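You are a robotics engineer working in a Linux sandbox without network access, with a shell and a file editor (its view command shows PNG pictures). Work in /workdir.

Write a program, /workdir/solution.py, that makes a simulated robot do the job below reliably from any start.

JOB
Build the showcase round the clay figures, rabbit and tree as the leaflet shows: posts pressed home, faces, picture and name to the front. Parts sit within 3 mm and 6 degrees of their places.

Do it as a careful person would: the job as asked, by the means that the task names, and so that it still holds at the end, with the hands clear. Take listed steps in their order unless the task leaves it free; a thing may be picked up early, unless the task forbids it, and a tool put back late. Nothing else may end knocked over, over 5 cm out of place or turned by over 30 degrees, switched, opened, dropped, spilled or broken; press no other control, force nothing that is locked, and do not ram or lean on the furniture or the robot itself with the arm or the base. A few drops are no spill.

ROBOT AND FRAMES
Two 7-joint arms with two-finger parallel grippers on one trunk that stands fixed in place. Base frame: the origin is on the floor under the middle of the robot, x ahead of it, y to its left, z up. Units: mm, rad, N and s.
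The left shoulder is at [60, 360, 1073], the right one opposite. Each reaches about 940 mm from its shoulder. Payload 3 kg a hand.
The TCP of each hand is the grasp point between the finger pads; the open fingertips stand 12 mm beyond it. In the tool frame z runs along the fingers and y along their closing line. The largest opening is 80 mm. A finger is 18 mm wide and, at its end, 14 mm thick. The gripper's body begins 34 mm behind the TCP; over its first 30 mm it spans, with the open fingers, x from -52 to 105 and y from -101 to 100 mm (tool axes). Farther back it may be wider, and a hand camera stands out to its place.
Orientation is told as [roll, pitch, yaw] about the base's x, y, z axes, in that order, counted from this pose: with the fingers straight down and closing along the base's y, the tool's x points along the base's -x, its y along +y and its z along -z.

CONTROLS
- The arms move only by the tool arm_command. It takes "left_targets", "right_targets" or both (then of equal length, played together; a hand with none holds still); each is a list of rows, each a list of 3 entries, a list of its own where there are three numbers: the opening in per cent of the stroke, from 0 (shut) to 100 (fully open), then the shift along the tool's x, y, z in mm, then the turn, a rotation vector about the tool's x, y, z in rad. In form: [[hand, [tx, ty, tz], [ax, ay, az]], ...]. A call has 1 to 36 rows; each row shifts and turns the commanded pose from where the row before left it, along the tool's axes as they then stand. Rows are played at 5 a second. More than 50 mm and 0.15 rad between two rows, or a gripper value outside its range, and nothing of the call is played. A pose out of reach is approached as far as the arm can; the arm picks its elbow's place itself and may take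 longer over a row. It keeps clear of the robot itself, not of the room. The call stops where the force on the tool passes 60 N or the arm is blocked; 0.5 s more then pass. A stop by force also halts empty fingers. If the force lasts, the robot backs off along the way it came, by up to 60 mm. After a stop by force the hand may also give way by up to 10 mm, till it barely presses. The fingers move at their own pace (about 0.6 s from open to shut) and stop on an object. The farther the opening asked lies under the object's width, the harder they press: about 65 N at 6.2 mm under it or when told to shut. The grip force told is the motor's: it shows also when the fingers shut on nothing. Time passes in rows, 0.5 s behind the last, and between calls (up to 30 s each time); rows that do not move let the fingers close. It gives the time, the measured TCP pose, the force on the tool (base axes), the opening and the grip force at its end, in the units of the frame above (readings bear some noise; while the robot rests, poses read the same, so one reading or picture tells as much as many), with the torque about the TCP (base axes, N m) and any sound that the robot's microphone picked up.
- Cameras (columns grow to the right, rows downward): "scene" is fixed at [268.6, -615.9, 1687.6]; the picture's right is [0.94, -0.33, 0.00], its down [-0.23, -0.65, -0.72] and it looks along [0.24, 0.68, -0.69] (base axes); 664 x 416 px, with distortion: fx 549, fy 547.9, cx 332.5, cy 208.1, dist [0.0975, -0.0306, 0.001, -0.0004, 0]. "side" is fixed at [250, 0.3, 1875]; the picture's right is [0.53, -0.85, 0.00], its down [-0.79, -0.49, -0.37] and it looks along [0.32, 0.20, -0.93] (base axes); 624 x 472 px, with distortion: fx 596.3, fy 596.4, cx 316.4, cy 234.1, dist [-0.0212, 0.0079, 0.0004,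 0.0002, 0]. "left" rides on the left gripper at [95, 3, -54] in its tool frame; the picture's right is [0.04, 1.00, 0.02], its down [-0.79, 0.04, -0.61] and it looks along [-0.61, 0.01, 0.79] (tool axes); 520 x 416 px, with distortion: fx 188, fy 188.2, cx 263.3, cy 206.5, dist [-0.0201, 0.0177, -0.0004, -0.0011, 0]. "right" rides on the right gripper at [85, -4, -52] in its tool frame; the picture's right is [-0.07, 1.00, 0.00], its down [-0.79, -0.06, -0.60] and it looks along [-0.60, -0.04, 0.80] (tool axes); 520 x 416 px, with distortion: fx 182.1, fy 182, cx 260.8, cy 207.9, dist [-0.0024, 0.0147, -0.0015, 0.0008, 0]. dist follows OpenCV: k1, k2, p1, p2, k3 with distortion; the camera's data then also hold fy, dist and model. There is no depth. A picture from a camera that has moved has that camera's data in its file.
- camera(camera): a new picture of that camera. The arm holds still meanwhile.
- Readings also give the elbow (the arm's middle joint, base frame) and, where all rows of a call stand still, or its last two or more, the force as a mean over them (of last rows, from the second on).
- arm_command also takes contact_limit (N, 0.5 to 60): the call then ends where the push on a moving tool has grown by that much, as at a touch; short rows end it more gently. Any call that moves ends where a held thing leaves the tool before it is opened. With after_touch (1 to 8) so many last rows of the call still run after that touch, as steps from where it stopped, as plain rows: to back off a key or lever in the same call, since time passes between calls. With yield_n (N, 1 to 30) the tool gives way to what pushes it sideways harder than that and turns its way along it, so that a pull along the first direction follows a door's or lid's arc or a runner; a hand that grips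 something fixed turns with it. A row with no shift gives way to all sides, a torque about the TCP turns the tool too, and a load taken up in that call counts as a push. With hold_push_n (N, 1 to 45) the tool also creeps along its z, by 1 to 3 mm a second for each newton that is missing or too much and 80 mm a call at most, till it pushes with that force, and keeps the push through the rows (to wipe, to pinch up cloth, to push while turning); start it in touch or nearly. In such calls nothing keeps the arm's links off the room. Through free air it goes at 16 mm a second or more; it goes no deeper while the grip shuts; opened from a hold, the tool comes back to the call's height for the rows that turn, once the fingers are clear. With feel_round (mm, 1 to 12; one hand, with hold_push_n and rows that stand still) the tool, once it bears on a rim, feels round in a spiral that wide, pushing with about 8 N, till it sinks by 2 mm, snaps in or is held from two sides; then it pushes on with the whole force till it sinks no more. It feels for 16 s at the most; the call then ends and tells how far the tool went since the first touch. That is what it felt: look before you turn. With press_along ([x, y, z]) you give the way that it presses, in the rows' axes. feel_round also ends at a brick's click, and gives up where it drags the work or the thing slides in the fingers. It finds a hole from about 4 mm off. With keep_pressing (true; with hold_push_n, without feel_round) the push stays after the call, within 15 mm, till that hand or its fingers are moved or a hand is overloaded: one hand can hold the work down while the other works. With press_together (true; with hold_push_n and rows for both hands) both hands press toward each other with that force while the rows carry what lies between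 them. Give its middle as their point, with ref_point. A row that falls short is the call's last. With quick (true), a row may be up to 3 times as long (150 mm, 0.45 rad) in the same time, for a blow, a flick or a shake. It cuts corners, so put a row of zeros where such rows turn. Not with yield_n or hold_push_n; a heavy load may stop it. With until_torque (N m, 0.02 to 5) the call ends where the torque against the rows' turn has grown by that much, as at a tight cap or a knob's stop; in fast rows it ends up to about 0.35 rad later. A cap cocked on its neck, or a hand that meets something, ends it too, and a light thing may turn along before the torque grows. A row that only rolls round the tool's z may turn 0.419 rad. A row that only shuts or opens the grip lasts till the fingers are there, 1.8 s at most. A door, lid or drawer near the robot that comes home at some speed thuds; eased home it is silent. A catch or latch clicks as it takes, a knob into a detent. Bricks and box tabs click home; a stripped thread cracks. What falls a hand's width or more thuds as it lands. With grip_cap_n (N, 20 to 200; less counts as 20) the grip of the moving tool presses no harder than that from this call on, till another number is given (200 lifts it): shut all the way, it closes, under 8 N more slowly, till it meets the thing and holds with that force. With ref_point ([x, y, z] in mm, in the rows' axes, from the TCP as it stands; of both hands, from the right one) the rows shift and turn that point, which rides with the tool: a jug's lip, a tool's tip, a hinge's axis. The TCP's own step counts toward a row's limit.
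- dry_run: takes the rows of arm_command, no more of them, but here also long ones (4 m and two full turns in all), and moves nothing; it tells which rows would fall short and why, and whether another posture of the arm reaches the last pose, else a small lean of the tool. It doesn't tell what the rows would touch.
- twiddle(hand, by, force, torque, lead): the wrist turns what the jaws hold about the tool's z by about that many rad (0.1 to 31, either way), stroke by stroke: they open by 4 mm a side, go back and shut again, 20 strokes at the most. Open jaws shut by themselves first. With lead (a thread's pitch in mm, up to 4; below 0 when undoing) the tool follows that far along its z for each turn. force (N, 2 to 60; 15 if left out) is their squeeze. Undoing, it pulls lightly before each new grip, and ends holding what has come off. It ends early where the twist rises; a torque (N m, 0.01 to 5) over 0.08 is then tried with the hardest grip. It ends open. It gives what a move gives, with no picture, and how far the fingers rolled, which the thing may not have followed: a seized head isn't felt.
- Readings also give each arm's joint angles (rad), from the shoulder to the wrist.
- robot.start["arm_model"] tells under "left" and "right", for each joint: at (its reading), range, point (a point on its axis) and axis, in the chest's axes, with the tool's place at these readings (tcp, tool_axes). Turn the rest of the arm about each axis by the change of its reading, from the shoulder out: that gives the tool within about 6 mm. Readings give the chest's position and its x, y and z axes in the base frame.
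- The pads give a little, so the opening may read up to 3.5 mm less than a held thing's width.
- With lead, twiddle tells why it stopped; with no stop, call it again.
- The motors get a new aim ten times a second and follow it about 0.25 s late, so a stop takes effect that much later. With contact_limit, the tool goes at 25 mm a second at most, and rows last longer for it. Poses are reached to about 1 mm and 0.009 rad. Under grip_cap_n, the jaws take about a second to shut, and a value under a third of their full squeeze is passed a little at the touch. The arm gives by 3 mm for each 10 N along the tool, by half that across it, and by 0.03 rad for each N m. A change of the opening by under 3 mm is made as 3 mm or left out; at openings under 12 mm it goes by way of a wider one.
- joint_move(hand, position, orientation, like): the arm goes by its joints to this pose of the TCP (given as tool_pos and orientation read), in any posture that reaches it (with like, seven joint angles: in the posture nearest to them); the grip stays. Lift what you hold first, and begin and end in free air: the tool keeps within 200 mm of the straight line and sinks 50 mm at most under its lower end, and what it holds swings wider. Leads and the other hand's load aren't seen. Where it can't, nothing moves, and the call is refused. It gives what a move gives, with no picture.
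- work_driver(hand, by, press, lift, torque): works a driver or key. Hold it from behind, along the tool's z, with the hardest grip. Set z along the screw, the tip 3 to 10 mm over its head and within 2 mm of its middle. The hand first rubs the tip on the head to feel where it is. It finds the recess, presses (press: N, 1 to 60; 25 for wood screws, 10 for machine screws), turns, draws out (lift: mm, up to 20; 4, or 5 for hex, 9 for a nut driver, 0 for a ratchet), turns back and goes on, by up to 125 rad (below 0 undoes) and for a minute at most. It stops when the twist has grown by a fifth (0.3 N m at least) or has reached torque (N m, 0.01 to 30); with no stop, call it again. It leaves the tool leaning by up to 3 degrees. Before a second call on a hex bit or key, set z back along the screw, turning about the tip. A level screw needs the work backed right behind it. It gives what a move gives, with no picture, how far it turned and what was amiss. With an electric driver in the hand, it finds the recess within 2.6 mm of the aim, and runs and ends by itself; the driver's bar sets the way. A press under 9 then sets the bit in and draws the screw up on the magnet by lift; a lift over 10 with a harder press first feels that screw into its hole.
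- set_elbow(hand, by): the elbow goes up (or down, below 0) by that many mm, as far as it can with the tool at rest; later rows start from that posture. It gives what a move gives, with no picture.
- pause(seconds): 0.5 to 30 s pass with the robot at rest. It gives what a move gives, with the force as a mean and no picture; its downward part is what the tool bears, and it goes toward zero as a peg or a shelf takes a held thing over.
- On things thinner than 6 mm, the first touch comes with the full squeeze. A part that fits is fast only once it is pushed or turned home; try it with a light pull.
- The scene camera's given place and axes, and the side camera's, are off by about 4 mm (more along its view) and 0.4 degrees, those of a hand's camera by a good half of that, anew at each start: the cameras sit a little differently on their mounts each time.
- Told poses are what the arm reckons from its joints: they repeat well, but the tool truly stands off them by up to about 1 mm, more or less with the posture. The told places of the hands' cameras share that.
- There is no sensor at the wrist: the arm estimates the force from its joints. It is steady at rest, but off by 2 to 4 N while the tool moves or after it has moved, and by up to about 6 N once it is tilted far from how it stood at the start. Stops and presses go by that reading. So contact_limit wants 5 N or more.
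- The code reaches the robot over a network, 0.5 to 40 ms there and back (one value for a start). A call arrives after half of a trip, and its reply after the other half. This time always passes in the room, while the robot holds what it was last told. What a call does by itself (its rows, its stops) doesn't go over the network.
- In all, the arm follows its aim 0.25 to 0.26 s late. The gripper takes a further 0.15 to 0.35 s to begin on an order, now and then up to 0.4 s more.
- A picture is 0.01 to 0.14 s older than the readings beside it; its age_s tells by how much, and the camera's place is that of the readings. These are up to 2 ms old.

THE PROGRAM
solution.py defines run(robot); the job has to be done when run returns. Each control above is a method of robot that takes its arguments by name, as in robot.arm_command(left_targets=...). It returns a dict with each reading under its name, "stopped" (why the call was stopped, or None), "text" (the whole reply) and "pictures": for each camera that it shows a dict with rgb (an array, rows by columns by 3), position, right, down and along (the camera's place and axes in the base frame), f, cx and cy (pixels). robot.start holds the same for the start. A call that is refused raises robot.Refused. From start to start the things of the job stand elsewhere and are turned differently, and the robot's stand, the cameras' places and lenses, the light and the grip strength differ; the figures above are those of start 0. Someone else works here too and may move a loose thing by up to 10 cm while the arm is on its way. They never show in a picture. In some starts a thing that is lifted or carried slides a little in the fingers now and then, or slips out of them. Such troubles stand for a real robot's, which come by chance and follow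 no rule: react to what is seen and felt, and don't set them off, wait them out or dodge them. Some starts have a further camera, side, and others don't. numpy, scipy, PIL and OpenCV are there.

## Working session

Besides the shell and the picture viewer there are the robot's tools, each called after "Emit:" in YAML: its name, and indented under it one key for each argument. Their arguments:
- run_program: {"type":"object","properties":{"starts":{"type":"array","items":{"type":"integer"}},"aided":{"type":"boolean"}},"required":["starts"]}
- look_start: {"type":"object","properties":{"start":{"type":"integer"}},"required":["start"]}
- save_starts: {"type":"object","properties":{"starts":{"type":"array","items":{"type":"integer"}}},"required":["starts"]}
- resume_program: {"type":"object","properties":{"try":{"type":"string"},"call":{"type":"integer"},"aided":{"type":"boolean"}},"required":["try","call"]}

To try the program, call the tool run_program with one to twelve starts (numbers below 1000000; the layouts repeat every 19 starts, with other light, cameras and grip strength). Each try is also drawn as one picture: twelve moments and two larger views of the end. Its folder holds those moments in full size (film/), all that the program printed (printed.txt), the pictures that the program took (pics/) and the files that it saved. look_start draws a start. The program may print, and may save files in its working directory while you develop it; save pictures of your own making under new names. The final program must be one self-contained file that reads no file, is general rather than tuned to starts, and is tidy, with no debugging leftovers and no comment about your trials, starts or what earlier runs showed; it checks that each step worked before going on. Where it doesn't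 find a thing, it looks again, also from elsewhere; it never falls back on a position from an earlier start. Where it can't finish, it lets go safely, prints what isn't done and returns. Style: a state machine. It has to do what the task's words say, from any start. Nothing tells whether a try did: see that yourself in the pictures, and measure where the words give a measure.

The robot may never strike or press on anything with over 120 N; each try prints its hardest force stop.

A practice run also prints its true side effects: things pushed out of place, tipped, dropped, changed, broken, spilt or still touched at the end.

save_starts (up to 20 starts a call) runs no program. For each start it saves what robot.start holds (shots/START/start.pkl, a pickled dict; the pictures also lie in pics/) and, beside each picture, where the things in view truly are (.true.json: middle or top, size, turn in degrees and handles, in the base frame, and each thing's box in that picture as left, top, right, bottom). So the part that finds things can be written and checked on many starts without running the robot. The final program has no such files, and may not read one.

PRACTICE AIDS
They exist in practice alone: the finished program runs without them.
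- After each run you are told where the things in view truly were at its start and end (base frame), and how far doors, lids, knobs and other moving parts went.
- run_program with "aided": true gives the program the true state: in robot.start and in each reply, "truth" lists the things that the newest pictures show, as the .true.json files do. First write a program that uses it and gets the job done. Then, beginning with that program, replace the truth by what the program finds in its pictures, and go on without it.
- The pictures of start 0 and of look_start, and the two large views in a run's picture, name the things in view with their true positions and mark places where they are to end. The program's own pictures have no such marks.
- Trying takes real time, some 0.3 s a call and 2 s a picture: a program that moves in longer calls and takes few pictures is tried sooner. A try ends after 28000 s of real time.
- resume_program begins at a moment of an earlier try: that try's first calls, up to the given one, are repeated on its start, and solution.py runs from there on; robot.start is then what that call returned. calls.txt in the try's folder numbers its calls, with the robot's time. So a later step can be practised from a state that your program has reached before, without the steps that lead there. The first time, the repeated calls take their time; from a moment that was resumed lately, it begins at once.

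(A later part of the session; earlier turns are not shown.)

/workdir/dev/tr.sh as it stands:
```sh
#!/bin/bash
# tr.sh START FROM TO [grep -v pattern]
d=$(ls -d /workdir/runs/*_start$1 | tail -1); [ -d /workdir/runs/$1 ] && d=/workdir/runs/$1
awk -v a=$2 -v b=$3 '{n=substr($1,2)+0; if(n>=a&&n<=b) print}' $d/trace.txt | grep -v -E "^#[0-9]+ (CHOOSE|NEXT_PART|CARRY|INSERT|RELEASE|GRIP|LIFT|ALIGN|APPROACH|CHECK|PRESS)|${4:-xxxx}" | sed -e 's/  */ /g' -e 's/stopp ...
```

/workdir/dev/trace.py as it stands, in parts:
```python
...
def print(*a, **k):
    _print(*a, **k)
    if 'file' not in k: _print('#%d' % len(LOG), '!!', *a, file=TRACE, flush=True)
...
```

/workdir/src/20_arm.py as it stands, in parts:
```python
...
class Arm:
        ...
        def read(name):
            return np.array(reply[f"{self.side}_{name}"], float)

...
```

View /workdir/start0/pics/000_scene.png

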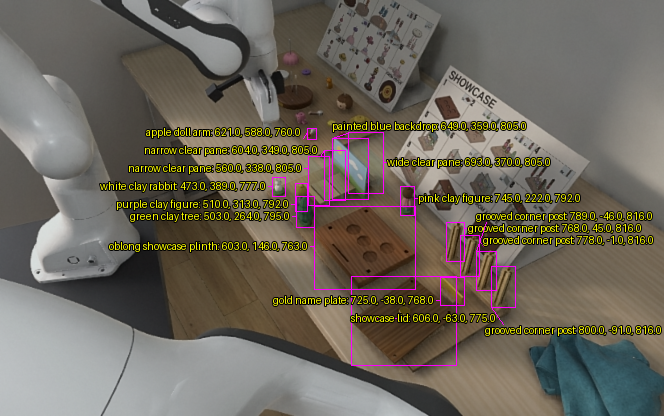

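```bash
cd /workdir && dev/tr.sh 014_start15 0 600 'play' | cut -c1-140; cat dev/vlib.py; cat dev/t13.py
```

```text
#0 SURVEY 
#28 right [561.56 -99.78 744.67] -93.02 1.0224 [-0.2 0.96 5.06 -2. -2.02 6.42]
#28 left [561.62 -99.56 744.14] -93.02 1.0227 [-0.89 0.85 3.92 1.86 -0.02 1.2 ]
#28 FIND rabbit t=57
#32 search tree s1.35 (-145.0 -49.0 0.0) y0.6 t0.0 cpu 0.5 | true (-144.8 -49.4 -0.1) y-78 t0
#32 search pink figure s1.23 (-212.4 -63.1 -0.0) y-166.6 t0.0 cpu 0.8 | true (-212.6 -63.7 -0.2) y-167 t0
#32 search purple figure s1.27 (-84.8 106.7 -0.1) y-143.4 t0.0 cpu 0.9 | true (-84.5 106.6 -0.2) y-142 t0
#32 search rabbit s0.78 (-271.4 -55.6 -0.0) y-115.2 t0.0 cpu 0.7 | true (-271.7 -56.1 -0.2) y-117 t0
#40 measure rabbit 4 s0.84 (-271.5 -56.1 0.1) y-116.3 t0.0 d0.5 | true (-271.7 -56.1 -0.2) y-117 t0
#40 measure pink figure 4 s1.31 (-212.8 -63.4 0.3) y-167.2 t0.0 d0.6 | true (-212.6 -63.7 -0.2) y-167 t0
#40 plan left (0, -3.6, 36) yaw 30 pitch 0.15 goal (44.0 -13.0 17.0) y0.0 t0.0 room [13.36 18.49] slack [314. 114.] twist [-0.41 2.06]
#42 measure rabbit 1 s0.67 (-271.4 -56.1 0.0) y-115.8 t0.0 d0.0 | true (-271.7 -56.1 -0.2) y-117 t0
#46 opening 14.3 of 15.9 force 18
#49 held rabbit s0.64 shift [-0.31 0.07 0.24] turn [-0.17 0.15 -0.67] (-270.8 -55.7 38.5) y-115.7 t0.1 | true (-271.8 -56.1 38.9) y-116 t0
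#49 opening 14.3 of 15.9 force 18
#50 opening 14.3 of 15.9 force 17
#51 held rabbit s0.60 shift [-0.28 -0.03 0.19] turn [-0.34 1.15 -0.09] (42.7 -13.3 46.4) y0.3 t1.2 | true (43.3 -14.0 46.8) y0 t0
#51 measure plinth 1 s0.71 (0.1 0.1 0.1) y0.0 t0.0 d0.2 | true (0.5 -0.6 -0.1) y0 t0
#65 measure rabbit 4 s0.69 (44.5 -13.1 16.9) y0.3 t0.0 d0.5 | true (44.2 -13.9 17.5) y-1 t0
#65 measure plinth 4 s0.78 (0.2 -0.1 -0.0) y0.0 t0.0 d0.2 | true (0.5 -0.6 -0.1) y0 t0
#65 FIND tree t=131
#69 measure pink figure 2 s1.26 (-212.5 -63.0 0.2) y-167.7 t0.0 d0.5 | true (-212.6 -63.7 -0.2) y-167 t0
#69 measure purple figure 2 s1.26 (-84.9 106.6 -0.1) y-143.3 t0.0 d0.2 | true (-84.5 106.6 -0.2) y-142 t0
#69 measure tree 2 s1.34 (-145.1 -49.0 0.0) y-0.5 t0.0 d0.1 | true (-144.8 -49.4 -0.1) y-78 t0
#73 measure tree 2 s1.32 (-145.2 -49.6 0.1) y-1.5 t0.0 d0.7 | true (-144.8 -49.4 -0.1) y-78 t0
#73 measure pink figure 2 s1.24 (-212.4 -63.3 0.1) y-167.2 t0.0 d0.3 | true (-212.6 -63.7 -0.2) y-167 t0
#73 plan left (0, 0, 60) yaw 240 pitch -0.15 goal (44.2 32.0 17.0) y-15.0 t0.0 room [13.11 16.96] slack [250. 73.] twist [-0.8 -0.86]
#75 measure tree 1 s0.87 (-146.0 -48.9 0.1) y-1.4 t0.0 d1.1 | true (-144.8 -49.4 -0.1) y-78 t0
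#79 opening 30.6 of 31.2 force 19
#82 held tree s0.53 shift [ 0.42 -0.28 0.24] turn [-0.37 1.99 -0.03] (-147.2 -48.1 39.2) y-1.7 t1.9 | true (-145.8 -49.4 39.0) y-78 t0
#82 opening 30.6 of 31.2 force 19
#83 opening 30.6 of 31.2 force 19
#84 held tree s0.49 shift [-0.4 -0.49 0.17] turn [-0.37 -2.79 -0.23] (45.9 30.7 47.1) y-14.8 t2.8 | true (44.8 31.1 46.8) y-91 t0
#84 measure plinth 1 s0.73 (0.1 -0.2 -0.2) y0.0 t0.0 d0.2 | true (0.5 -0.6 -0.1) y0 t0
#107 measure tree 2 s1.23 (43.2 31.3 17.2) y-14.1 t0.0 d2.0 | true (43.8 31.1 17.5) y-91 t0
#107 measure plinth 2 s0.78 (-0.0 0.1 -0.1) y0.0 t0.0 d0.3 | true (0.5 -0.6 -0.1) y0 t0
#107 FIND pink figure t=205
#111 measure purple figure 2 s1.26 (-84.9 107.0 -0.2) y-143.6 t0.0 d0.5 | true (-84.5 106.6 -0.2) y-142 t0
#111 measure pink figure 2 s1.29 (-212.6 -62.9 0.1) y-167.2 t0.0 d0.5 | true (-212.6 -63.7 -0.2) y-167 t0
#119 measure pink figure 4 s1.33 (-212.7 -63.4 0.1) y-166.7 t0.0 d0.5 | true (-212.6 -63.7 -0.2) y-167 t0
#119 plan left (0, 0.5, 61) yaw 165 pitch 0.00 goal (-42.0 2.1 16.9) y0.0 t0.0 room [ 8.34 13.17] slack [296. 150.] twist [ 1.19 -1.98]
#121 measure pink figure 1 s1.23 (-212.7 -63.4 0.1) y-169.3 t0.0 d0.1 | true (-212.6 -63.7 -0.2) y-167 t0
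#125 opening 25.8 of 27.1 force 19
#128 held pink figure s0.61 shift [ 0.48 -0.13 -0.31] turn [ 0.24 -1.42 0.23] (-212.4 -62.3 39.3) y-167.0 t1.2 | true (-212.6 -63.7 39.9) y-
#128 opening 25.8 of 27.1 force 19
#130 opening 25.8 of 27.1 force 18
#131 held pink figure s0.55 shift [0.93 0.09 0.4 ] turn [ 0.1 -0.44 -0.19] (-41.5 3.2 47.2) y0.5 t0.5 | true (-40.9 4.1 47.8) y0 t0
#131 measure plinth 1 s0.70 (0.0 -0.1 -0.1) y0.0 t0.0 d0.2 | true (0.5 -0.6 -0.1) y0 t0
#155 measure pink figure 4 s1.10 (-41.9 2.5 17.0) y0.4 t0.0 d0.5 | true (-41.8 2.1 17.5) y0 t0
#155 measure plinth 4 s0.82 (-0.0 0.2 -0.0) y0.0 t0.0 d0.3 | true (0.5 -0.6 -0.1) y0 t0
#155 FIND purple figure t=297
#159 measure purple figure 2 s1.30 (-84.7 106.9 -0.2) y-143.5 t0.0 d0.2 | true (-84.5 106.6 -0.2) y-142 t0
#167 measure purple figure 4 s1.12 (-84.7 106.5 -0.1) y-140.9 t0.1 d0.4 | true (-84.5 106.6 -0.2) y-142 t0
#167 plan right (0, 0.5, 61) yaw 75 pitch -0.15 goal (-0.0 2.2 17.0) y0.0 t0.0 room [7.37 7.96] slack [105. 216.] twist [-2.5 -0. ]
#170 measure purple figure 1 s0.63 (-84.9 106.7 -0.1) y-142.2 t0.1 d0.3 | true (-84.8 106.6 -0.7) y-142 t0
#174 opening 26.9 of 27.1 force 19
#177 held purple figure s0.63 shift [-0.07 -0.43 -0.21] turn [-0.03 -0.4 1.23] (-83.7 106.0 38.9) y-142.0 t0.6 | true (-83.7 105.7 38.4) y-1
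#177 opening 26.9 of 27.1 force 19
#178 opening 26.9 of 27.1 force 19
#179 held purple figure s0.59 shift [ 0.55 -0.13 0.01] turn [ 0.03 -0.7 -0.13] (-0.1 1.9 47.2) y0.5 t0.9 | true (0.1 1.4 46.3) y0 t0
#179 measure plinth 1 s0.70 (-0.2 0.0 0.1) y0.0 t0.0 d0.2 | true (0.2 -0.5 -0.7) y0 t0
#194 measure purple figure 4 s0.97 (-0.2 2.7 17.2) y0.1 t0.0 d0.7 | true (0.1 2.4 16.9) y0 t0
#194 measure plinth 4 s0.82 (0.2 0.2 -0.0) y0.0 t0.0 d0.4 | true (0.2 -0.5 -0.7) y0 t0
#194 FIND post t=380
#198 search post s0.63 (273.9 135.1 14.2) y-2.6 t0.2 cpu 1.8 | true (273.2 134.3 4.2) y-180 t0
#202 measure post 2 s0.58 (274.1 135.0 14.0) y-1.7 t0.2 d0.3 | true (273.2 134.3 4.2) y-180 t0
#202 plan right (0, 0, 78) yaw 90 pitch 0.00 goal (-74.9 60.1 22.0) y0.0 t0.0 room [14.37 25.29] slack [182. 150.] twist [0.75 0.2 ]
#204 measure post 1 s0.56 (268.1 136.0 14.0) y-5.6 t0.1 d6.2 | true (273.2 134.3 4.2) y-180 t0
#208 opening 16.3 of 16.4 force 24
#211 held post s0.56 shift [-0.23 -0.02 0.26] turn [-0. -0.04 -0. ] (274.0 135.4 52.9) y-2.0 t0.1 | true (274.2 135.4 42.3) y178 t0
#211 opening 16.3 of 16.4 force 24
#212 opening 16.3 of 16.4 force 24
#213 held post s0.59 shift [-0.86 -0. 0.31] turn [0.04 0.39 0. ] (-75.0 59.9 57.2) y0.1 t0.5 | true (-74.4 59.2 47.2) y-180 t0
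#213 measure plinth 1 s0.65 (-0.0 0.3 -0.1) y0.0 t0.0 d0.2 | true (0.2 -0.5 -0.7) y0 t0
#223 measure post 2 s0.58 (-74.8 60.3 21.9) y-0.6 t0.1 d1.1 | true (-74.5 60.2 12.0) y-180 t0
#223 measure plinth 2 s0.77 (0.2 0.1 -0.1) y0.0 t0.0 d0.2 | true (0.2 -0.5 -0.7) y0 t0
#223 FIND post t=440
#227 search post s0.63 (228.1 134.8 14.1) y-2.6 t0.2 cpu 1.7 | true (227.2 134.9 4.2) y-180 t0
#231 measure post 2 s0.60 (227.8 135.2 13.8) y-0.8 t0.1 d0.5 | true (227.2 134.9 4.2) y-180 t0
#231 plan right (0, 0, 78) yaw 90 pitch 0.00 goal (75.1 60.2 21.9) y0.0 t0.0 room [14.14 11.42] slack [179. 220.] twist [0.69 0.42]
#233 measure post 1 s0.55 (222.7 135.2 14.6) y0.6 t0.3 d5.2 | true (227.2 134.9 4.2) y-180 t0
#237 opening 16.7 of 16.4 force 24
#240 held post s0.58 shift [-0.89 -0.02 1.12] turn [0.04 0.56 0. ] (227.5 135.5 52.4) y-0.9 t0.4 | true (227.2 134.9 42.3) y179 t0
#240 opening 16.3 of 16.4 force 24
#241 opening 16.3 of 16.4 force 24
#242 held post s0.65 shift [-0.19 0.06 0.04] turn [-0.07 0.01 0. ] (74.7 60.2 57.0) y0.0 t0.2 | true (75.4 60.3 47.2) y-180 t1
#242 measure plinth 1 s0.70 (0.3 -0.1 -0.1) y0.1 t0.0 d0.3 | true (0.2 -0.5 -0.7) y0 t0
#253 measure post 2 s0.61 (75.6 60.2 22.0) y-0.1 t0.1 d0.6 | true (75.4 60.2 12.0) y-180 t0
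#253 measure plinth 2 s0.73 (0.5 0.1 -0.1) y-0.1 t0.0 d0.3 | true (0.2 -0.5 -0.7) y0 t0
#253 FIND post t=494
#257 search post s0.62 (135.1 135.2 14.0) y3.6 t0.2 cpu 1.6 | true (135.1 134.9 4.2) y2 t0
#261 measure post 2 s0.59 (135.5 135.5 13.6) y0.6 t0.1 d0.7 | true (135.1 134.9 4.2) y2 t0
#261 plan right (0, 0, 78) yaw 90 pitch 0.00 goal (-74.6 -39.7 21.9) y-90.1 t0.0 room [17.73 20.95] slack [164. 232.] twist [ 0.56 -1.47]
#263 measure post 1 s0.46 (129.7 135.8 14.0) y-5.8 t0.1 d5.9 | true (135.1 134.9 4.2) y2 t0
#267 opening 16.3 of 16.4 force 24
#270 held post s0.57 shift [-0.01 -0.03 -0.08] turn [ 0.01 2.65 -0. ] (139.3 135.3 52.4) y0.8 t2.8 | true (135.1 134.9 42.3) y1 t0
#270 opening 16.3 of 16.4 force 24
#271 opening 16.3 of 16.4 force 25
#272 held post s0.60 shift [-1.29 -0.03 -0.15] turn [ 0.01 -1.95 0. ] (-74.7 -34.8 56.9) y-90.3 t2.2 | true (-74.2 -37.8 46.3) y-90 t3
#272 measure plinth 1 s0.72 (0.5 0.4 -0.1) y-0.1 t0.0 d0.3 | true (0.2 -0.5 -0.7) y0 t0
#283 measure post 2 s0.61 (-75.2 -39.6 21.9) y-89.1 t0.1 d0.7 | true (-75.1 -39.8 12.1) y-90 t0
#283 measure plinth 2 s0.71 (0.0 0.5 -0.1) y-0.1 t0.0 d0.5 | true (0.2 -0.5 -0.7) y0 t0
#283 FIND post t=548
#287 search post s0.60 (181.5 135.5 13.7) y1.8 t0.1 cpu 1.7 | true (181.2 134.4 4.2) y92 t0
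#291 measure post 2 s0.59 (181.4 135.4 13.3) y1.1 t0.1 d0.4 | true (181.2 134.4 4.2) y92 t0
#291 plan right (0, 0, 78) yaw 90 pitch 0.00 goal (74.9 -39.6 21.9) y-90.1 t0.0 room [20.42 24. ] slack [173. 314.] twist [ 0.64 -1.23]
#293 measure post 1 s0.54 (180.8 135.4 13.0) y0.7 t0.1 d0.7 | true (181.2 134.4 4.2) y92 t0
#297 opening 16.3 of 16.4 force 24
#300 held post s0.57 shift [-0.25 -0.03 -0.46] turn [-0. 0.34 -0. ] (182.2 136.2 52.3) y1.1 t0.5 | true (182.1 135.4 42.3) y91 t0
#300 opening 16.3 of 16.4 force 24
#301 opening 16.3 of 16.4 force 24
#302 held post s0.63 shift [-0.04 0.06 -0.54] turn [-0.06 0.12 0. ] (75.0 -39.9 57.7) y-90.0 t0.4 | true (74.8 -40.7 47.3) y0 t0
#302 measure plinth 1 s0.69 (0.1 -0.1 0.2) y-0.1 t0.0 d0.7 | true (0.2 -0.5 -0.7) y0 t0
#314 measure post 2 s0.66 (75.1 -39.8 22.4) y-89.7 t0.2 d0.3 | true (75.8 -40.6 12.1) y0 t0
#314 measure plinth 2 s0.70 (0.4 0.2 0.2) y-0.0 t0.0 d0.4 | true (0.2 0.4 -0.7) y0 t0
#314 FIND backdrop t=603
#319 search backdrop s0.64 (-195.0 134.1 4.3) y0.4 t4.9 cpu 0.6 | true (-194.9 138.9 2.7) y0 t5
#325 measure backdrop 3 s0.70 (-195.2 134.6 3.8) y-0.0 t5.2 d0.7 front 1.20 blue 0.47 | true (-194.9 138.9 2.7) y0 t5
#325 plan left (np.float64(0.0), 0, 90) yaw -90 pitch 0.00 goal (0.4 60.2 22.2) y-0.0 t0.0 room [ 9.93 26.79] slack [104. 79.] twist [-0.45 
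#330 opening 3.1 of 3.0 force 24
#333 held backdrop s0.00 shift [0. 0. 0.] turn [0. 0. 0.] (-194.7 133.6 42.7) y-0.0 t0.2 | true (-194.6 133.1 41.9) y0 t0
#333 opening 3.1 of 3.0 force 24
#334 opening 3.1 of 3.0 force 24
#335 held backdrop s0.00 shift [0. 0. 0.] turn [0. 0. 0.] (0.7 59.6 147.9) y-0.0 t0.2 | true (0.2 59.2 147.5) y0 t0
#335 measure plinth 1 s0.66 (0.4 0.3 0.1) y-0.1 t0.1 d0.1 | true (0.4 0.4 -0.1) y0 t0
#349 measure backdrop 3 s0.57 (-0.1 61.4 21.9) y0.0 t0.1 d1.6 front 1.21 blue 0.63 | true (1.2 60.2 22.3) y0 t0
#349 measure plinth 3 s0.67 (0.2 0.6 0.3) y-0.1 t0.0 d0.4 | true (0.4 0.4 -0.1) y0 t0
#349 FIND narrow pane t=676
#353 search narrow pane s0.49 (-194.9 -0.3 3.1) y0.3 t5.1 cpu 0.6 | true (-194.6 3.8 2.8) y0 t5
#359 measure narrow pane 3 s0.52 (-195.1 -0.6 3.3) y0.0 t5.3 d0.4 blue -0.15 | true (-194.6 3.8 2.8) y0 t5
#359 plan left (np.float64(0.0), 0, 90) yaw -90 pitch 0.00 goal (75.3 10.5 22.3) y89.9 t0.0 room [13.94 8.51] slack [233. 68.] twist [-0.37 
#364 opening 3.1 of 3.0 force 24
#367 held narrow pane s0.00 shift [0. 0. 0.] turn [0. 0. 0.] (-195.1 -1.0 42.0) y0.0 t0.2 | true (-195.3 -1.1 41.9) y0 t0
#367 opening 3.1 of 3.0 force 24
#368 opening 3.1 of 3.0 force 24
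#369 held narrow pane s0.00 shift [ 0. 0. -0.] turn [0. 0. 0.] (74.9 10.3 147.3) y89.7 t0.3 | true (75.3 10.3 147.5) y90 t0
#369 measure plinth 1 s0.61 (0.6 0.5 0.6) y-0.1 t0.0 d0.5 | true (0.4 0.4 -0.1) y0 t0
#383 measure narrow pane 3 s0.22 (76.4 12.5 22.4) y89.8 t0.3 d1.2 blue -0.01 | true (76.3 10.3 22.4) y90 t0
#383 !! lax: the narrow pane is not where it was put
#383 FIND narrow pane t=742
#387 search narrow pane s0.49 (-195.0 45.7 3.3) y0.5 t4.5 cpu 0.7 | true (-195.0 48.8 2.8) y0 t5
#393 measure narrow pane 3 s0.50 (-195.0 44.8 3.3) y0.1 t5.1 d0.9 blue -0.15 | true (-195.0 48.8 2.8) y0 t5
#393 plan left (np.float64(12.5), 0, 90) yaw -90 pitch 0.00 goal (-74.4 10.6 22.6) y89.9 t0.0 room [13.58 10.36] slack [185. 153.] twist [-0
#398 opening 3.1 of 3.0 force 24
#401 held narrow pane s0.00 shift [0. 0. 0.] turn [0. 0. 0.] (-195.3 44.0 42.4) y0.2 t0.1 | true (-195.8 43.9 41.9) y0 t0
#401 opening 3.1 of 3.0 force 24
#402 opening 3.1 of 3.0 force 24
#403 held narrow pane s0.00 shift [ 0. -0. 0.] turn [0. 0. 0.] (-74.6 10.4 147.8) y89.9 t0.3 | true (-74.5 9.2 147.5) y90 t0
#403 measure plinth 1 s0.64 (0.2 0.7 0.3) y-0.1 t0.0 d0.6 | true (0.4 0.4 -0.1) y0 t0
#416 measure narrow pane 3 s0.26 (-73.5 13.2 22.5) y89.7 t0.5 d2.3 blue 0.03 | true (-74.5 10.2 22.3) y90 t0
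#416 !! lax: the narrow pane is not where it was put
#416 FIND wide pane t=808
#420 search wide pane s0.49 (-195.1 90.0 3.4) y0.0 t5.0 cpu 0.6 | true (-194.5 93.9 2.8) y0 t5
#426 measure wide pane 3 s0.50 (-195.2 89.9 3.0) y-0.0 t5.2 d0.4 blue -0.17 | true (-194.5 93.9 2.8) y0 t5
#426 plan left (np.float64(0.0), 0, 90) yaw -90 pitch 0.00 goal (0.1 -39.3 22.3) y-0.1 t0.0 room [63.06 14.28] slack [147. 158.] twist [-0.4
#431 opening 3.1 of 3.0 force 24
#434 held wide pane s0.00 shift [0. 0. 0.] turn [0. 0. 0.] (-194.9 90.0 41.7) y0.0 t0.2 | true (-195.3 90.0 42.8) y0 t0
#434 opening 3.1 of 3.0 force 24
#435 opening 3.1 of 3.0 force 24
#436 held wide pane s0.00 shift [ 0. -0. -0.] turn [0. 0. 0.] (0.3 -38.9 147.5) y0.0 t0.2 | true (0.5 -39.7 148.5) y0 t0
#436 measure plinth 1 s0.55 (0.2 0.2 0.3) y-0.0 t0.1 d0.5 | true (0.4 0.4 -0.1) y0 t0
#450 measure wide pane 3 s0.34 (1.5 -37.6 21.8) y-0.0 t1.0 d2.5 blue 0.05 | true (0.6 -39.7 22.4) y0 t0
#450 measure plinth 3 s0.60 (0.4 0.5 0.4) y-0.1 t0.1 d0.4 | true (0.4 0.4 -0.1) y0 t0
#450 FIND lid t=876
#455 search lid s0.65 (202.2 -17.2 9.4) y13.1 t0.1 cpu 6.2 | true (201.9 -17.3 10.1) y13 t0
#459 measure lid 2 s0.68 (202.1 -17.3 9.5) y13.3 t0.1 d0.2 | true (201.9 -17.3 10.1) y13 t0
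#459 plan right (0, 0, 22) yaw 0 pitch 0.00 goal (0.4 10.4 122.5) y-0.1 t0.1 room [ 9.94 32.91] slack [321. 233.] twist [-0.72 -1.31]
#461 measure lid 1 s0.60 (202.0 -17.7 9.6) y13.4 t0.2 d0.4 | true (201.9 -17.3 10.1) y13 t0
#465 opening 21.4 of 21.5 force 24
#468 held lid s0.57 shift [ 1.15 -0.09 -0.42] turn [-0.06 -0.37 -0.2 ] (202.9 -17.9 49.2) y13.5 t0.4 | true (202.9 -17.2 49.2) y13 t0
#468 opening 21.4 of 21.5 force 24
#469 opening 21.4 of 21.5 force 24
#470 held lid s0.56 shift [ 0.1 0.06 -0. ] turn [ 0.07 -0.07 0.5 ] (0.7 10.3 155.7) y-0.3 t0.5 | true (0.6 11.3 154.9) y0 t1
#470 measure plinth 1 s0.40 (0.3 0.1 0.3) y-0.2 t0.2 d0.4 | true (0.2 0.4 -0.7) y0 t0
#481 measure lid 2 s0.67 (0.3 11.0 121.8) y-0.2 t0.2 d1.5 | true (0.6 11.3 122.6) y0 t0
#481 measure plinth 2 s0.44 (0.5 0.3 0.3) y-0.2 t0.4 d0.3 | true (0.2 0.4 -0.7) y0 t0
#481 FIND name plate t=936
#485 search name plate s0.64 (205.4 75.1 4.5) y179.5 t0.1 cpu 5.7 | true (205.9 75.0 3.2) y-180 t0
#491 measure name plate 3 s0.66 (205.7 75.2 3.4) y-179.4 t0.6 d1.2 front 0.22 | true (205.9 75.0 3.2) y-180 t0
#491 plan right (0, 0, 24) yaw 180 pitch 0.00 goal (215.0 -45.0 10.0) y-22.9 t0.0 room [15.99 12.54] slack [230. 351.] twist [-0.91 1.81]
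#493 measure name plate 1 s0.62 (205.8 74.7 3.6) y-179.7 t0.6 d0.6 front 0.08 | true (205.9 75.0 3.2) y-180 t0
#497 opening 60.9 of 61.3 force 24
#500 held name plate s0.60 shift [ 1.53 -0.04 0.39] turn [-0.08 1.45 0.06] (205.8 73.2 43.0) y-179.3 t1.5 | true (205.9 74.0 42.3) y-180 t0
#500 opening 60.9 of 61.3 force 24
#501 opening 60.9 of 61.3 force 24
#502 held name plate s0.61 shift [-1.81 -0.11 0.83] turn [-0. -1.98 0.04] (213.9 -47.6 40.3) y-23.2 t1.8 | true (214.3 -47.0 40.4) y-24 t1
#502 measure plinth 1 s0.49 (-3.2 -0.7 0.3) y-0.9 t0.6 d3.9 | true (0.2 0.4 -0.7) y0 t0
#514 measure name plate 3 s0.69 (211.2 -47.3 10.3) y-24.5 t0.1 d1.2 front 0.29 | true (211.4 -48.2 10.1) y-25 t0
#514 measure plinth 3 s0.59 (0.9 0.1 0.6) y-0.2 t1.1 d4.3 | true (0.2 0.4 -0.7) y0 t0
#514 plan right (0, -3, 24) yaw 0 pitch 0.75 goal (0.7 -61.9 16.6) y-0.2 t1.1 room [9.93 1.52] slack [412. 356.] twist [-1.38 -1.39]
#517 measure name plate 1 s0.70 (211.3 -47.1 10.0) y-24.5 t0.1 d0.4 front 0.36 | true (211.4 -48.2 10.1) y-25 t0
#521 opening 60.9 of 61.3 force 24
#524 held name plate s0.69 shift [-0.89 -0.02 1.08] turn [ 0. 1.13 -0. ] (211.5 -47.5 48.8) y-24.7 t1.2 | true (211.4 -49.1 48.3) y-25 t0
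#524 opening 60.9 of 61.3 force 24
#525 opening 60.9 of 61.3 force 24
#526 held name plate s0.66 shift [ 1. 0.06 -0.86] turn [-0.03 0.08 -0. ] (0.8 -63.4 48.3) y0.1 t0.0 | true (0.7 -64.2 48.3) y0 t1
#526 measure plinth 1 s0.54 (0.3 0.6 0.2) y-0.1 t1.8 d0.9 | true (0.2 0.4 -0.7) y0 t0
#538 measure name plate 3 s0.49 (2.3 -60.9 16.3) y-1.0 t0.2 d2.4 front 0.00 | true (0.6 -62.2 15.0) y0 t0
#538 measure plinth 3 s0.26 (0.2 1.0 0.2) y-0.2 t3.2 d0.4 | true (0.2 0.4 -0.7) y0 t0
#538 FINISH 
#539 !! The showcase is built.
#539 !! cpu 62 calls 539 shots 162
import numpy as np, cv2, pickle, json, glob, sys
sys.path.insert(0,'/workdir')
from scipy.spatial.transform import Rotation as Rot
def proj(c,P):
    P=np.asarray(P,float); R=np.array([c['right'],c['down'],c['along']]); q=(P-c['position'])@R.T
    x=q[...,0]/q[...,2]; y=q[...,1]/q[...,2]; k1,k2,p1,p2,k3=c['dist']; r=x*x+y*y; g=1+k1*r+k2*r*r+k3*r**3
    return np.stack([c['f']*(x*g+2*p1*x*y+p2*(r+2*x*x))+c['cx'],c['fy']*(y*g+p1*(r+2*y*y)+2*p2*x*y)+c['cy']],-1)
def rect(c,O,U,V,nu,nv):
    u,v=np.meshgrid(np.arange(nu),np.arange(nv)); P=np.array(O)+u[...,None]*np.array(U)+v[...,None]*np.array(V)
    m=proj(c,P).astype(np.float32); return cv2.remap(c['rgb'],m[...,0],m[...,1],cv2.INTER_CUBIC)
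def save(f,im): cv2.imwrite(f,np.ascontiguousarray(im[...,::-1]) if im.ndim==3 else im)
def tile(ims,cols):
    h=max(i.shape[0] for i in ims); w=max(i.shape[1] for i in ims); W=np.zeros((h*((len(ims)+cols-1)//cols),w*cols,3),np.uint8)
    for n,i in enumerate(ims):
        if i.ndim==2: i=np.dstack([i]*3)
        W[h*(n//cols):h*(n//cols)+i.shape[0],w*(n%cols):w*(n%cols)+i.shape[1]]=i
    return W
def truth(s):
    T={}
    for f in glob.glob(f'/workdir/shots/{s}/pics/*.true.json'):
        for t in json.load(open(f))['things']: T[(t['name'],tuple(t['centre']))]=t
    return [T[k] for k in sorted(T)]
def frame(s):
    """board frame from truth: centre(x,y,z board top), yaw, scale"""
    T=truth(s); g=lambda n:[t for t in T if n in t['name']]
    P=g('plinth')
    if P: P=P[0]; return np.array([*P['centre'][:2],P['foot_top_z'][0]]),np.radians(P['yaw']),P['size'][0]/180
    b=g('backdrop')[0]; a=np.radians(b['yaw']); k=g('lid')[0]['size'][0]/170
    m=np.mean([t['centre'][:2] for t in g('post')],0); ex=np.array([np.cos(a),np.sin(a)]); ey=np.array([-ex[1],ex[0]])
    return np.array([*(m-k*(204.5*ex+135*ey)),g('tree')[0]['foot_top_z'][0]]),a,k
def shots(run,tag=None,hand=None):
    L=pickle.load(open(f'/workdir/runs/{run}/log.pkl','rb')); out=[]
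    for k,h,t,_,r in L:
        if 'left_tool_pos' in r: last=r
        if k=='cam' and (tag is None or t==tag) and (hand is None or h==hand):
            c=dict(r['pictures'][h]); c['hand']=h; c['reply']=r; c['tag']=t; c['last']=last; out.append(c)
    return out
def axes(a): 
    ex=np.array([np.cos(a),np.sin(a),0]); return ex,np.array([-ex[1],ex[0],0]),np.array([0,0,1.])
def grid(im,x0,y0,s,step=10):
    im=im.copy(); H,W=im.shape[:2]
    for x in range(int(np.ceil(x0/step))*step,int(x0+W/s),step):
        u=int(round((x-x0)*s)); im[::6,u]=(0,255,255); cv2.putText(im,str(x),(u-8,10),0,0.35,(0,255,255),1)
    for y in range(int(y0//step)*step,int(y0-H/s),-step):
        v=int(round((y0-y)*s)); im[v,::6]=(0,255,255); cv2.putText(im,str(y),(0,v+3),0,0.35,(0,255,255),1)
    return im
for _f in sorted(glob.glob('/workdir/src/*.py')): exec(compile(open(_f).read(),_f,'exec'))
def draw(shot,edges,z=3,rot=True,crop=None,im=None,col=(0,255,255)):
    if im is None: im=cv2.resize(np.clip(shot.rgb,0,255).astype(np.uint8),None,fx=z,fy=z,interpolation=cv2.INTER_CUBIC)
    px=shot.project(edges[:,:3])
    for u,v in px:
        cv2.circle(im,(int(round(((u+.5)*z-.5)*8)),int(round(((v+.5)*z-.5)*8))),6,col,-1,cv2.LINE_AA,3)
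    if crop is not None:
        ok=(px[:,0]>0)&(px[:,0]<520)&(px[:,1]>0)&(px[:,1]<416)
        if ok.any():
            a=np.maximum(px[ok].min(0)-crop,0).astype(int)*z; b=(px[ok].max(0)+crop).astype(int)*z; im=im[a[1]:b[1],a[0]:b[0]]
    return np.ascontiguousarray(im[::-1,::-1]) if rot else im
np.set_printoptions(precision=2,suppress=True,linewidth=200)

R0=np.diag([-1.,1.,-1.])
def rpy(r,p,y): return Rot.from_euler('xyz',[r,p,y]).as_matrix()@R0
def mount(run,h):
    T=[];M=[]
    for p in shots(run,'fingers',h)[1:]:
        r=p['last']; sh=Shot(p); R=rpy(*r[h+'_orientation']); T.append(sh.told_axes@(sh.told_place-r[h+'_tool_pos'])); M.append(sh.told_axes@R)
    u,_,vt=np.linalg.svd(np.mean(M,0)); M0=u@vt
    mount.sd=(np.std(T,0),np.std([Rot.from_matrix(M0.T@m).as_rotvec() for m in M],0)*1000)
    return M0.T@np.mean(T,0),M0
def toolof(sh,m):
    R=sh.told_axes.T@m[1]; return sh.told_place-R@m[0],R
def srect(sh,O,U,V,nu,nv):
    u,v=np.meshgrid(np.arange(nu),np.arange(nv)); P=np.array(O)+u[...,None]*np.array(U)+v[...,None]*np.array(V)
    return np.clip(sh.sample(sh.project(P)),0,255).astype(np.uint8)
def cshots(s,tag,h):
    X=pickle.load(open('/workdir/dev/cal3.pkl','rb'))[s,h]; run=f'004_start{s}'; m=mount(run,h); S=[]
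    for p in shots(run,tag,h):
        sh=Shot(p,X[5:11]); sh.tool=toolof(sh,m); S.append(sh)
    A=turn_z(X[3])*X[4]; O=X[:3]-A[:,2]*22
    return S,O,A
def placed(edges, origin, axes, scale=1.0):
    return np.c_[origin + scale * edges[:, :3] @ axes.T, edges[:, 3:6] @ axes.T, edges[:, 6:9] @ axes.T]



def lastrun(s): return sorted(glob.glob(f'/workdir/runs/*_start{s}'))[-1].split('/')[-1]
class Run:
    def __init__(s,run):
        if isinstance(run,int): run=lastrun(run)
        D=pickle.load(open(f'/workdir/runs/{run}/log.pkl','rb')); s.name=run; s.log=D['log']; s.start=D['start']; s.notes=D['notes']; s.shots=[]
        for d in D['shots']:
            r=s.log[d['call']][2]; sh=Shot(r['pictures'][d['side']],d['fix']); sh.truth=r.get('truth')
            sh.free=np.unpackbits(d['free'])[:sh.free.size].reshape(sh.free.shape); sh.tool=Frame(*d['tool'])
            for k in ('opening','side','tag','call','pose','fix'): setattr(sh,k,d[k])
            sh.board=d['board'] and Frame(*d['board']); sh.plinth=d['plinth'] and Frame(*d['plinth']); s.shots.append(sh)
        for sh in s.shots: sh.tone=np.mean([x.rgb.mean((0,1)) for x in s.get('',sh.side)[:2]],0)
    def get(s,tag='',side=None): return [x for x in s.shots if tag in x.tag and side in (None,x.side)]
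    def at(s,call): return [x for x in s.shots if x.call==call][0]
def u8(a): return np.clip(a,0,255).astype(np.uint8)
def up(sh): return np.ascontiguousarray(u8(sh.rgb)[::-1,::-1])
def label(im,t): im=np.ascontiguousarray(im); cv2.putText(im,str(t),(3,12),0,0.45,(255,0,0),1); return im

KEY={'pink figure':'pink clay','purple figure':'purple clay','rabbit':'clay rabbit','tree':'clay tree'}
def tframe(T,name,k):
    t=[t for t in T if KEY.get(name,name) in t['name']][0]; return Frame([*t['centre'][:2],t['foot_top_z'][0]],turn_z(np.radians(t['yaw'])),k)
import time
exec(open('/workdir/dev/vlib.py').read())
class Fake: pass
for s in list(range(19)):
    c,a,k=frame(s); B=Frame(c,turn_z(a),k)
    o='%2d c %s yaw %.0f k %.2f'%(s,c.round(),np.degrees(a),k)
    for n in list(KEY)+['lid','name plate']:
        F=B.inverse().carry(tframe(truth(s),n,k)); o+=' | %s %4.0f %4.0f %4.0f'%(n[:3],*F.origin[:2],np.degrees(F.yaw))
    print(o)ls: cannot access '/workdir/runs/*_start014_start15': No such file or directory
```

```bash
cd /workdir && df -h . | tail -1; free -m | head -2; du -sh runs/014*; ls runs/014_start15 runs/014_start15/pics | head -20; grep -n "fell short" runs/014_start12/trace.txt | head; n=$(grep "fell short" runs/014_start12/trace.txt | head -1 | cut -d' ' -f1 | tr -d '#'); dev/tr.sh 12 $((n-4)) $((n+50)) | cut -c1-200; sed -n "$((n-2)),$((n+6))p" runs/014_start12/calls.txt | cut -c1-260; dev/tr.sh 15 50 65 | grep play
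```

```text
/dev/vda        252G  4.4G   77G   6% /
               total        used        free      shared  buff/cache   available
Mem:            3983         339        3663          13         201        3643
862M	runs/014_start12
166M	runs/014_start15
306M	runs/014_start2
223M	runs/014_start9
runs/014_start15:
calls.txt
film
film.png
log.pkl
pics
printed.txt
solution.py
trace.txt

runs/014_start15/pics:
000_left.json
000_left.png
000_right.json
000_right.png
000_scene.json
000_scene.png
000_side.json
000_side.png
005_right.json
311:#414 !! Setback: the right arm did not get there (it fell short)
#414 !! Setback: the right arm did not get there (it fell short)
#414 RECOVER 
#417 FIND wide pane t=836
#422 measure wide pane 2 s0.38 (-195.8 133.0 2.8) y-1.2 t1.9 d2.0 blue 0.15 | true (-196.0 135.5 2.1) y-1 t0
#428 measure wide pane 3 s0.39 (-195.8 135.4 2.3) y-0.4 t0.2 d2.2 blue -0.11 | true (-196.0 135.5 2.1) y-1 t0
#428 plan right (np.float64(50.0), 0, 90) yaw 90 pitch 0.60 goal (0.1 -40.3 22.5) y-0.1 t0.1 room [9.9 4.4] slack [ 10. 227.] twist [0.22 0.31]
#434 opening 2.8 of 3.0 force 36
#437 held wide pane s0.00 shift [-0. 0. 0.] turn [0. 0. 0.] (-195.8 135.1 42.2) y-0.5 t2.8 | true (-195.0 132.6 44.9) y-1 t3
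#437 opening 2.8 of 3.0 force 36
#438 opening 2.8 of 3.0 force 36
#439 held wide pane s0.00 shift [-0. -0. 0.] turn [0. 0. 0.] (0.6 -41.5 149.1) y0.1 t0.1 | true (1.4 -41.8 152.0) y0 t0
#439 measure plinth 1 s0.58 (0.5 -0.5 0.4) y-0.3 t0.1 d0.4 | true (0.4 -1.4 0.7) y-1 t0
#441 play 7.0 h98.58 [ 50.52 -40.99 215.98] F [1.8 0.5 0.7] g 2.8 
#443 play 7.0 h-2.62 [ 48.48 -40.38 109.67] F [-0.1 -1.1 3.3] g 2.8 stop 16
#453 measure wide pane 3 s0.33 (0.4 -37.5 20.3) y-0.3 t0.5 d3.1 blue -0.02 | true (-0.8 -41.2 22.8) y-1 t0
#453 measure plinth 3 s0.59 (0.2 -0.6 0.6) y-0.3 t0.1 d0.4 | true (0.4 -1.4 0.7) y-1 t0
#453 plan right (np.float64(0.0), 0, 90) yaw 90 pitch 0.00 goal (-0.0 -40.6 22.6) y-0.3 t0.1 room [ 9.48 12.92] slack [161. 164.] twist [0.25 0.24]
#458 opening 2.5 of 3.0 force 36
#461 held wide pane s0.00 shift [0. 0. 0.] turn [0. 0. 0.] (0.5 -37.9 61.2) y-0.3 t0.1 | true (-1.4 -38.1 63.8) y-1 t0
#461 opening 2.8 of 3.0 force 36
#462 opening 2.8 of 3.0 force 36
#463 held wide pane s0.00 shift [ 0. -0. 0.] turn [0. 0. 0.] (-0.7 -40.7 149.6) y-0.2 t0.1 | true (-1.9 -41.4 152.0) y-1 t0
#463 measure plinth 1 s0.54 (0.5 1.8 0.6) y-0.3 t0.0 d2.3 | true (-0.1 1.7 0.7) y-1 t0
412 828.7 s arm_command
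413 830.4 s arm_command
414 831.9 s arm_command
415 832.6 s arm_command
416 833.5 s arm_command
417 835.5 s arm_command
418 840.6 s arm_command
419 845.7 s arm_command
420 845.7 s camera
#53 play 7.0 h8.77 [ 44.19 -16.67 62.06] F [ 2.9 -0.9 -0.6] g 14.3 
#54 play 6.0 h-0.33 [ 44.36 -16.17 53.17] F [ 0.7 -0.7 2.7] g 14.3 
```

```bash
cd /workdir && cat > /tmp/a.py <<'EOF'
exec(open('/workdir/dev/vlib.py').read())
D=pickle.load(open('/workdir/runs/014_start15/log.pkl','rb'))
for d in D['shots'][:3]+D['shots'][-2:]:
    r=D['log'][d['call']][2]; a=r['pictures'][d['side']]['rgb']
    f=f"/workdir/runs/014_start15/pics/{d['call']+1:03d}_{d['side']}.png"
    b=cv2.imread(f); print(f, None if b is None else np.abs(b[...,::-1].astype(int)-a).max())
print(D['log'][52][2]['text']); print(list(D['log'][52][2].keys())); print(D['log'][50][2]['truth'][0])
EOF
python /tmp/a.py; cat runs/014_start15/printed.txt | head -30; ls shots | wc -l
```

```text
/workdir/runs/014_start15/pics/004_right.png None
/workdir/runs/014_start15/pics/006_right.png None
/workdir/runs/014_start15/pics/008_right.png 177
/workdir/runs/014_start15/pics/536_right.png 163
/workdir/runs/014_start15/pics/538_right.png 187
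time: 110.4
left_tool_pos: [542.2, -143.8, 807.6]
left_orientation: [0.0, -0.152, 0.452]
left_contact_force: [2.9, -0.9, -0.6]
left_torque: [0.08, 0.29, 0.28]
left_opening: 14.3
left_grip_force: 18.1
left_joint angles: [0.606, 0.81, 0.264, 1.6, -0.492, 0.761, 1.599]
left_elbow: [280.8, 181.0, 1233.0]
right_tool_pos: [380.4, -470.3, 1052.7]
right_orientation: [0.001, -0.001, 0.003]
right_contact_force: [1.1, -0.6, 0.7]
right_torque: [0.1, 0.02, -0.04]
right_opening: 79.9
right_grip_force: 0.1
right_joint angles: [-2.517, 0.981, 2.295, 2.676, -0.698, 1.318, 0.267]
right_elbow: [-92.0, -546.1, 1293.9]
left joints allow a turn about the tool's z of: [5.411, -1.222]
chest position: [0.1, -0.1, 1072.9]
chest axes: [[1.0, 0.0, 0.0], [0.0, 1.0, 0.0], [0.0, 0.0, 1.0]]
['stopped', 'text', 'time', 'left_tool_pos', 'left_orientation', 'left_contact_force', 'left_torque', 'left_opening', 'left_grip_force', 'left_joint angles', 'left_elbow', 'right_tool_pos', 'right_orientation', 'right_contact_force', 'right_torque', 'right_opening', 'right_grip_force', 'right_joint angles', 'right_elbow', "left joints allow a turn about the tool's z of", 'chest position', 'chest axes', 'truth', 'pictures']
{'name': 'pink clay figure', 'centre': [508.0, 121.0, 785.0], 'size': [31.0, 31.0, 81.0], 'yaw': 100.0, 'tilt': 0, 'foot_top_z': [744.0, 826.0]}
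lax: the narrow pane is not where it was put
lax: the narrow pane is not where it was put
The showcase is built.
cpu 62 calls 539 shots 162
69[ WARN:0@0.409] global loadsave.cpp:275 findDecoder imread_('/workdir/runs/014_start15/pics/004_right.png'): can't open/read file: check file path/integrity
[ WARN:0@0.409] global loadsave.cpp:275 findDecoder imread_('/workdir/runs/014_start15/pics/006_right.png'): can't open/read file: check file path/integrity
```

```bash
cd /workdir && sed -i "s/d\['call'\]+1/d['call']+2/" /tmp/a.py && python /tmp/a.py 2>/dev/null | head -5; ls runs/014_start15/pics | grep png | sed -n '5,12p;160,170p' | tr '\n' ' '; head -8 runs/014_start15/calls.txt
```

```text
/workdir/runs/014_start15/pics/005_right.png 0
/workdir/runs/014_start15/pics/007_right.png None
/workdir/runs/014_start15/pics/009_right.png None
/workdir/runs/014_start15/pics/537_right.png None
/workdir/runs/014_start15/pics/539_right.png None
005_right.png 008_right.png 010_right.png 013_right.png 015_right.png 018_right.png 024_left.png 026_left.png 567_right.png 570_right.png 577_right.png 579_right.png 587_right.png 589_right.png 591_right.png 1 3.1 s arm_command
2 6.7 s arm_command
3 10.6 s arm_command
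4 10.6 s camera
5 14.9 s arm_command
6 15.0 s camera
7 19.4 s arm_command
8 19.5 s camera
```

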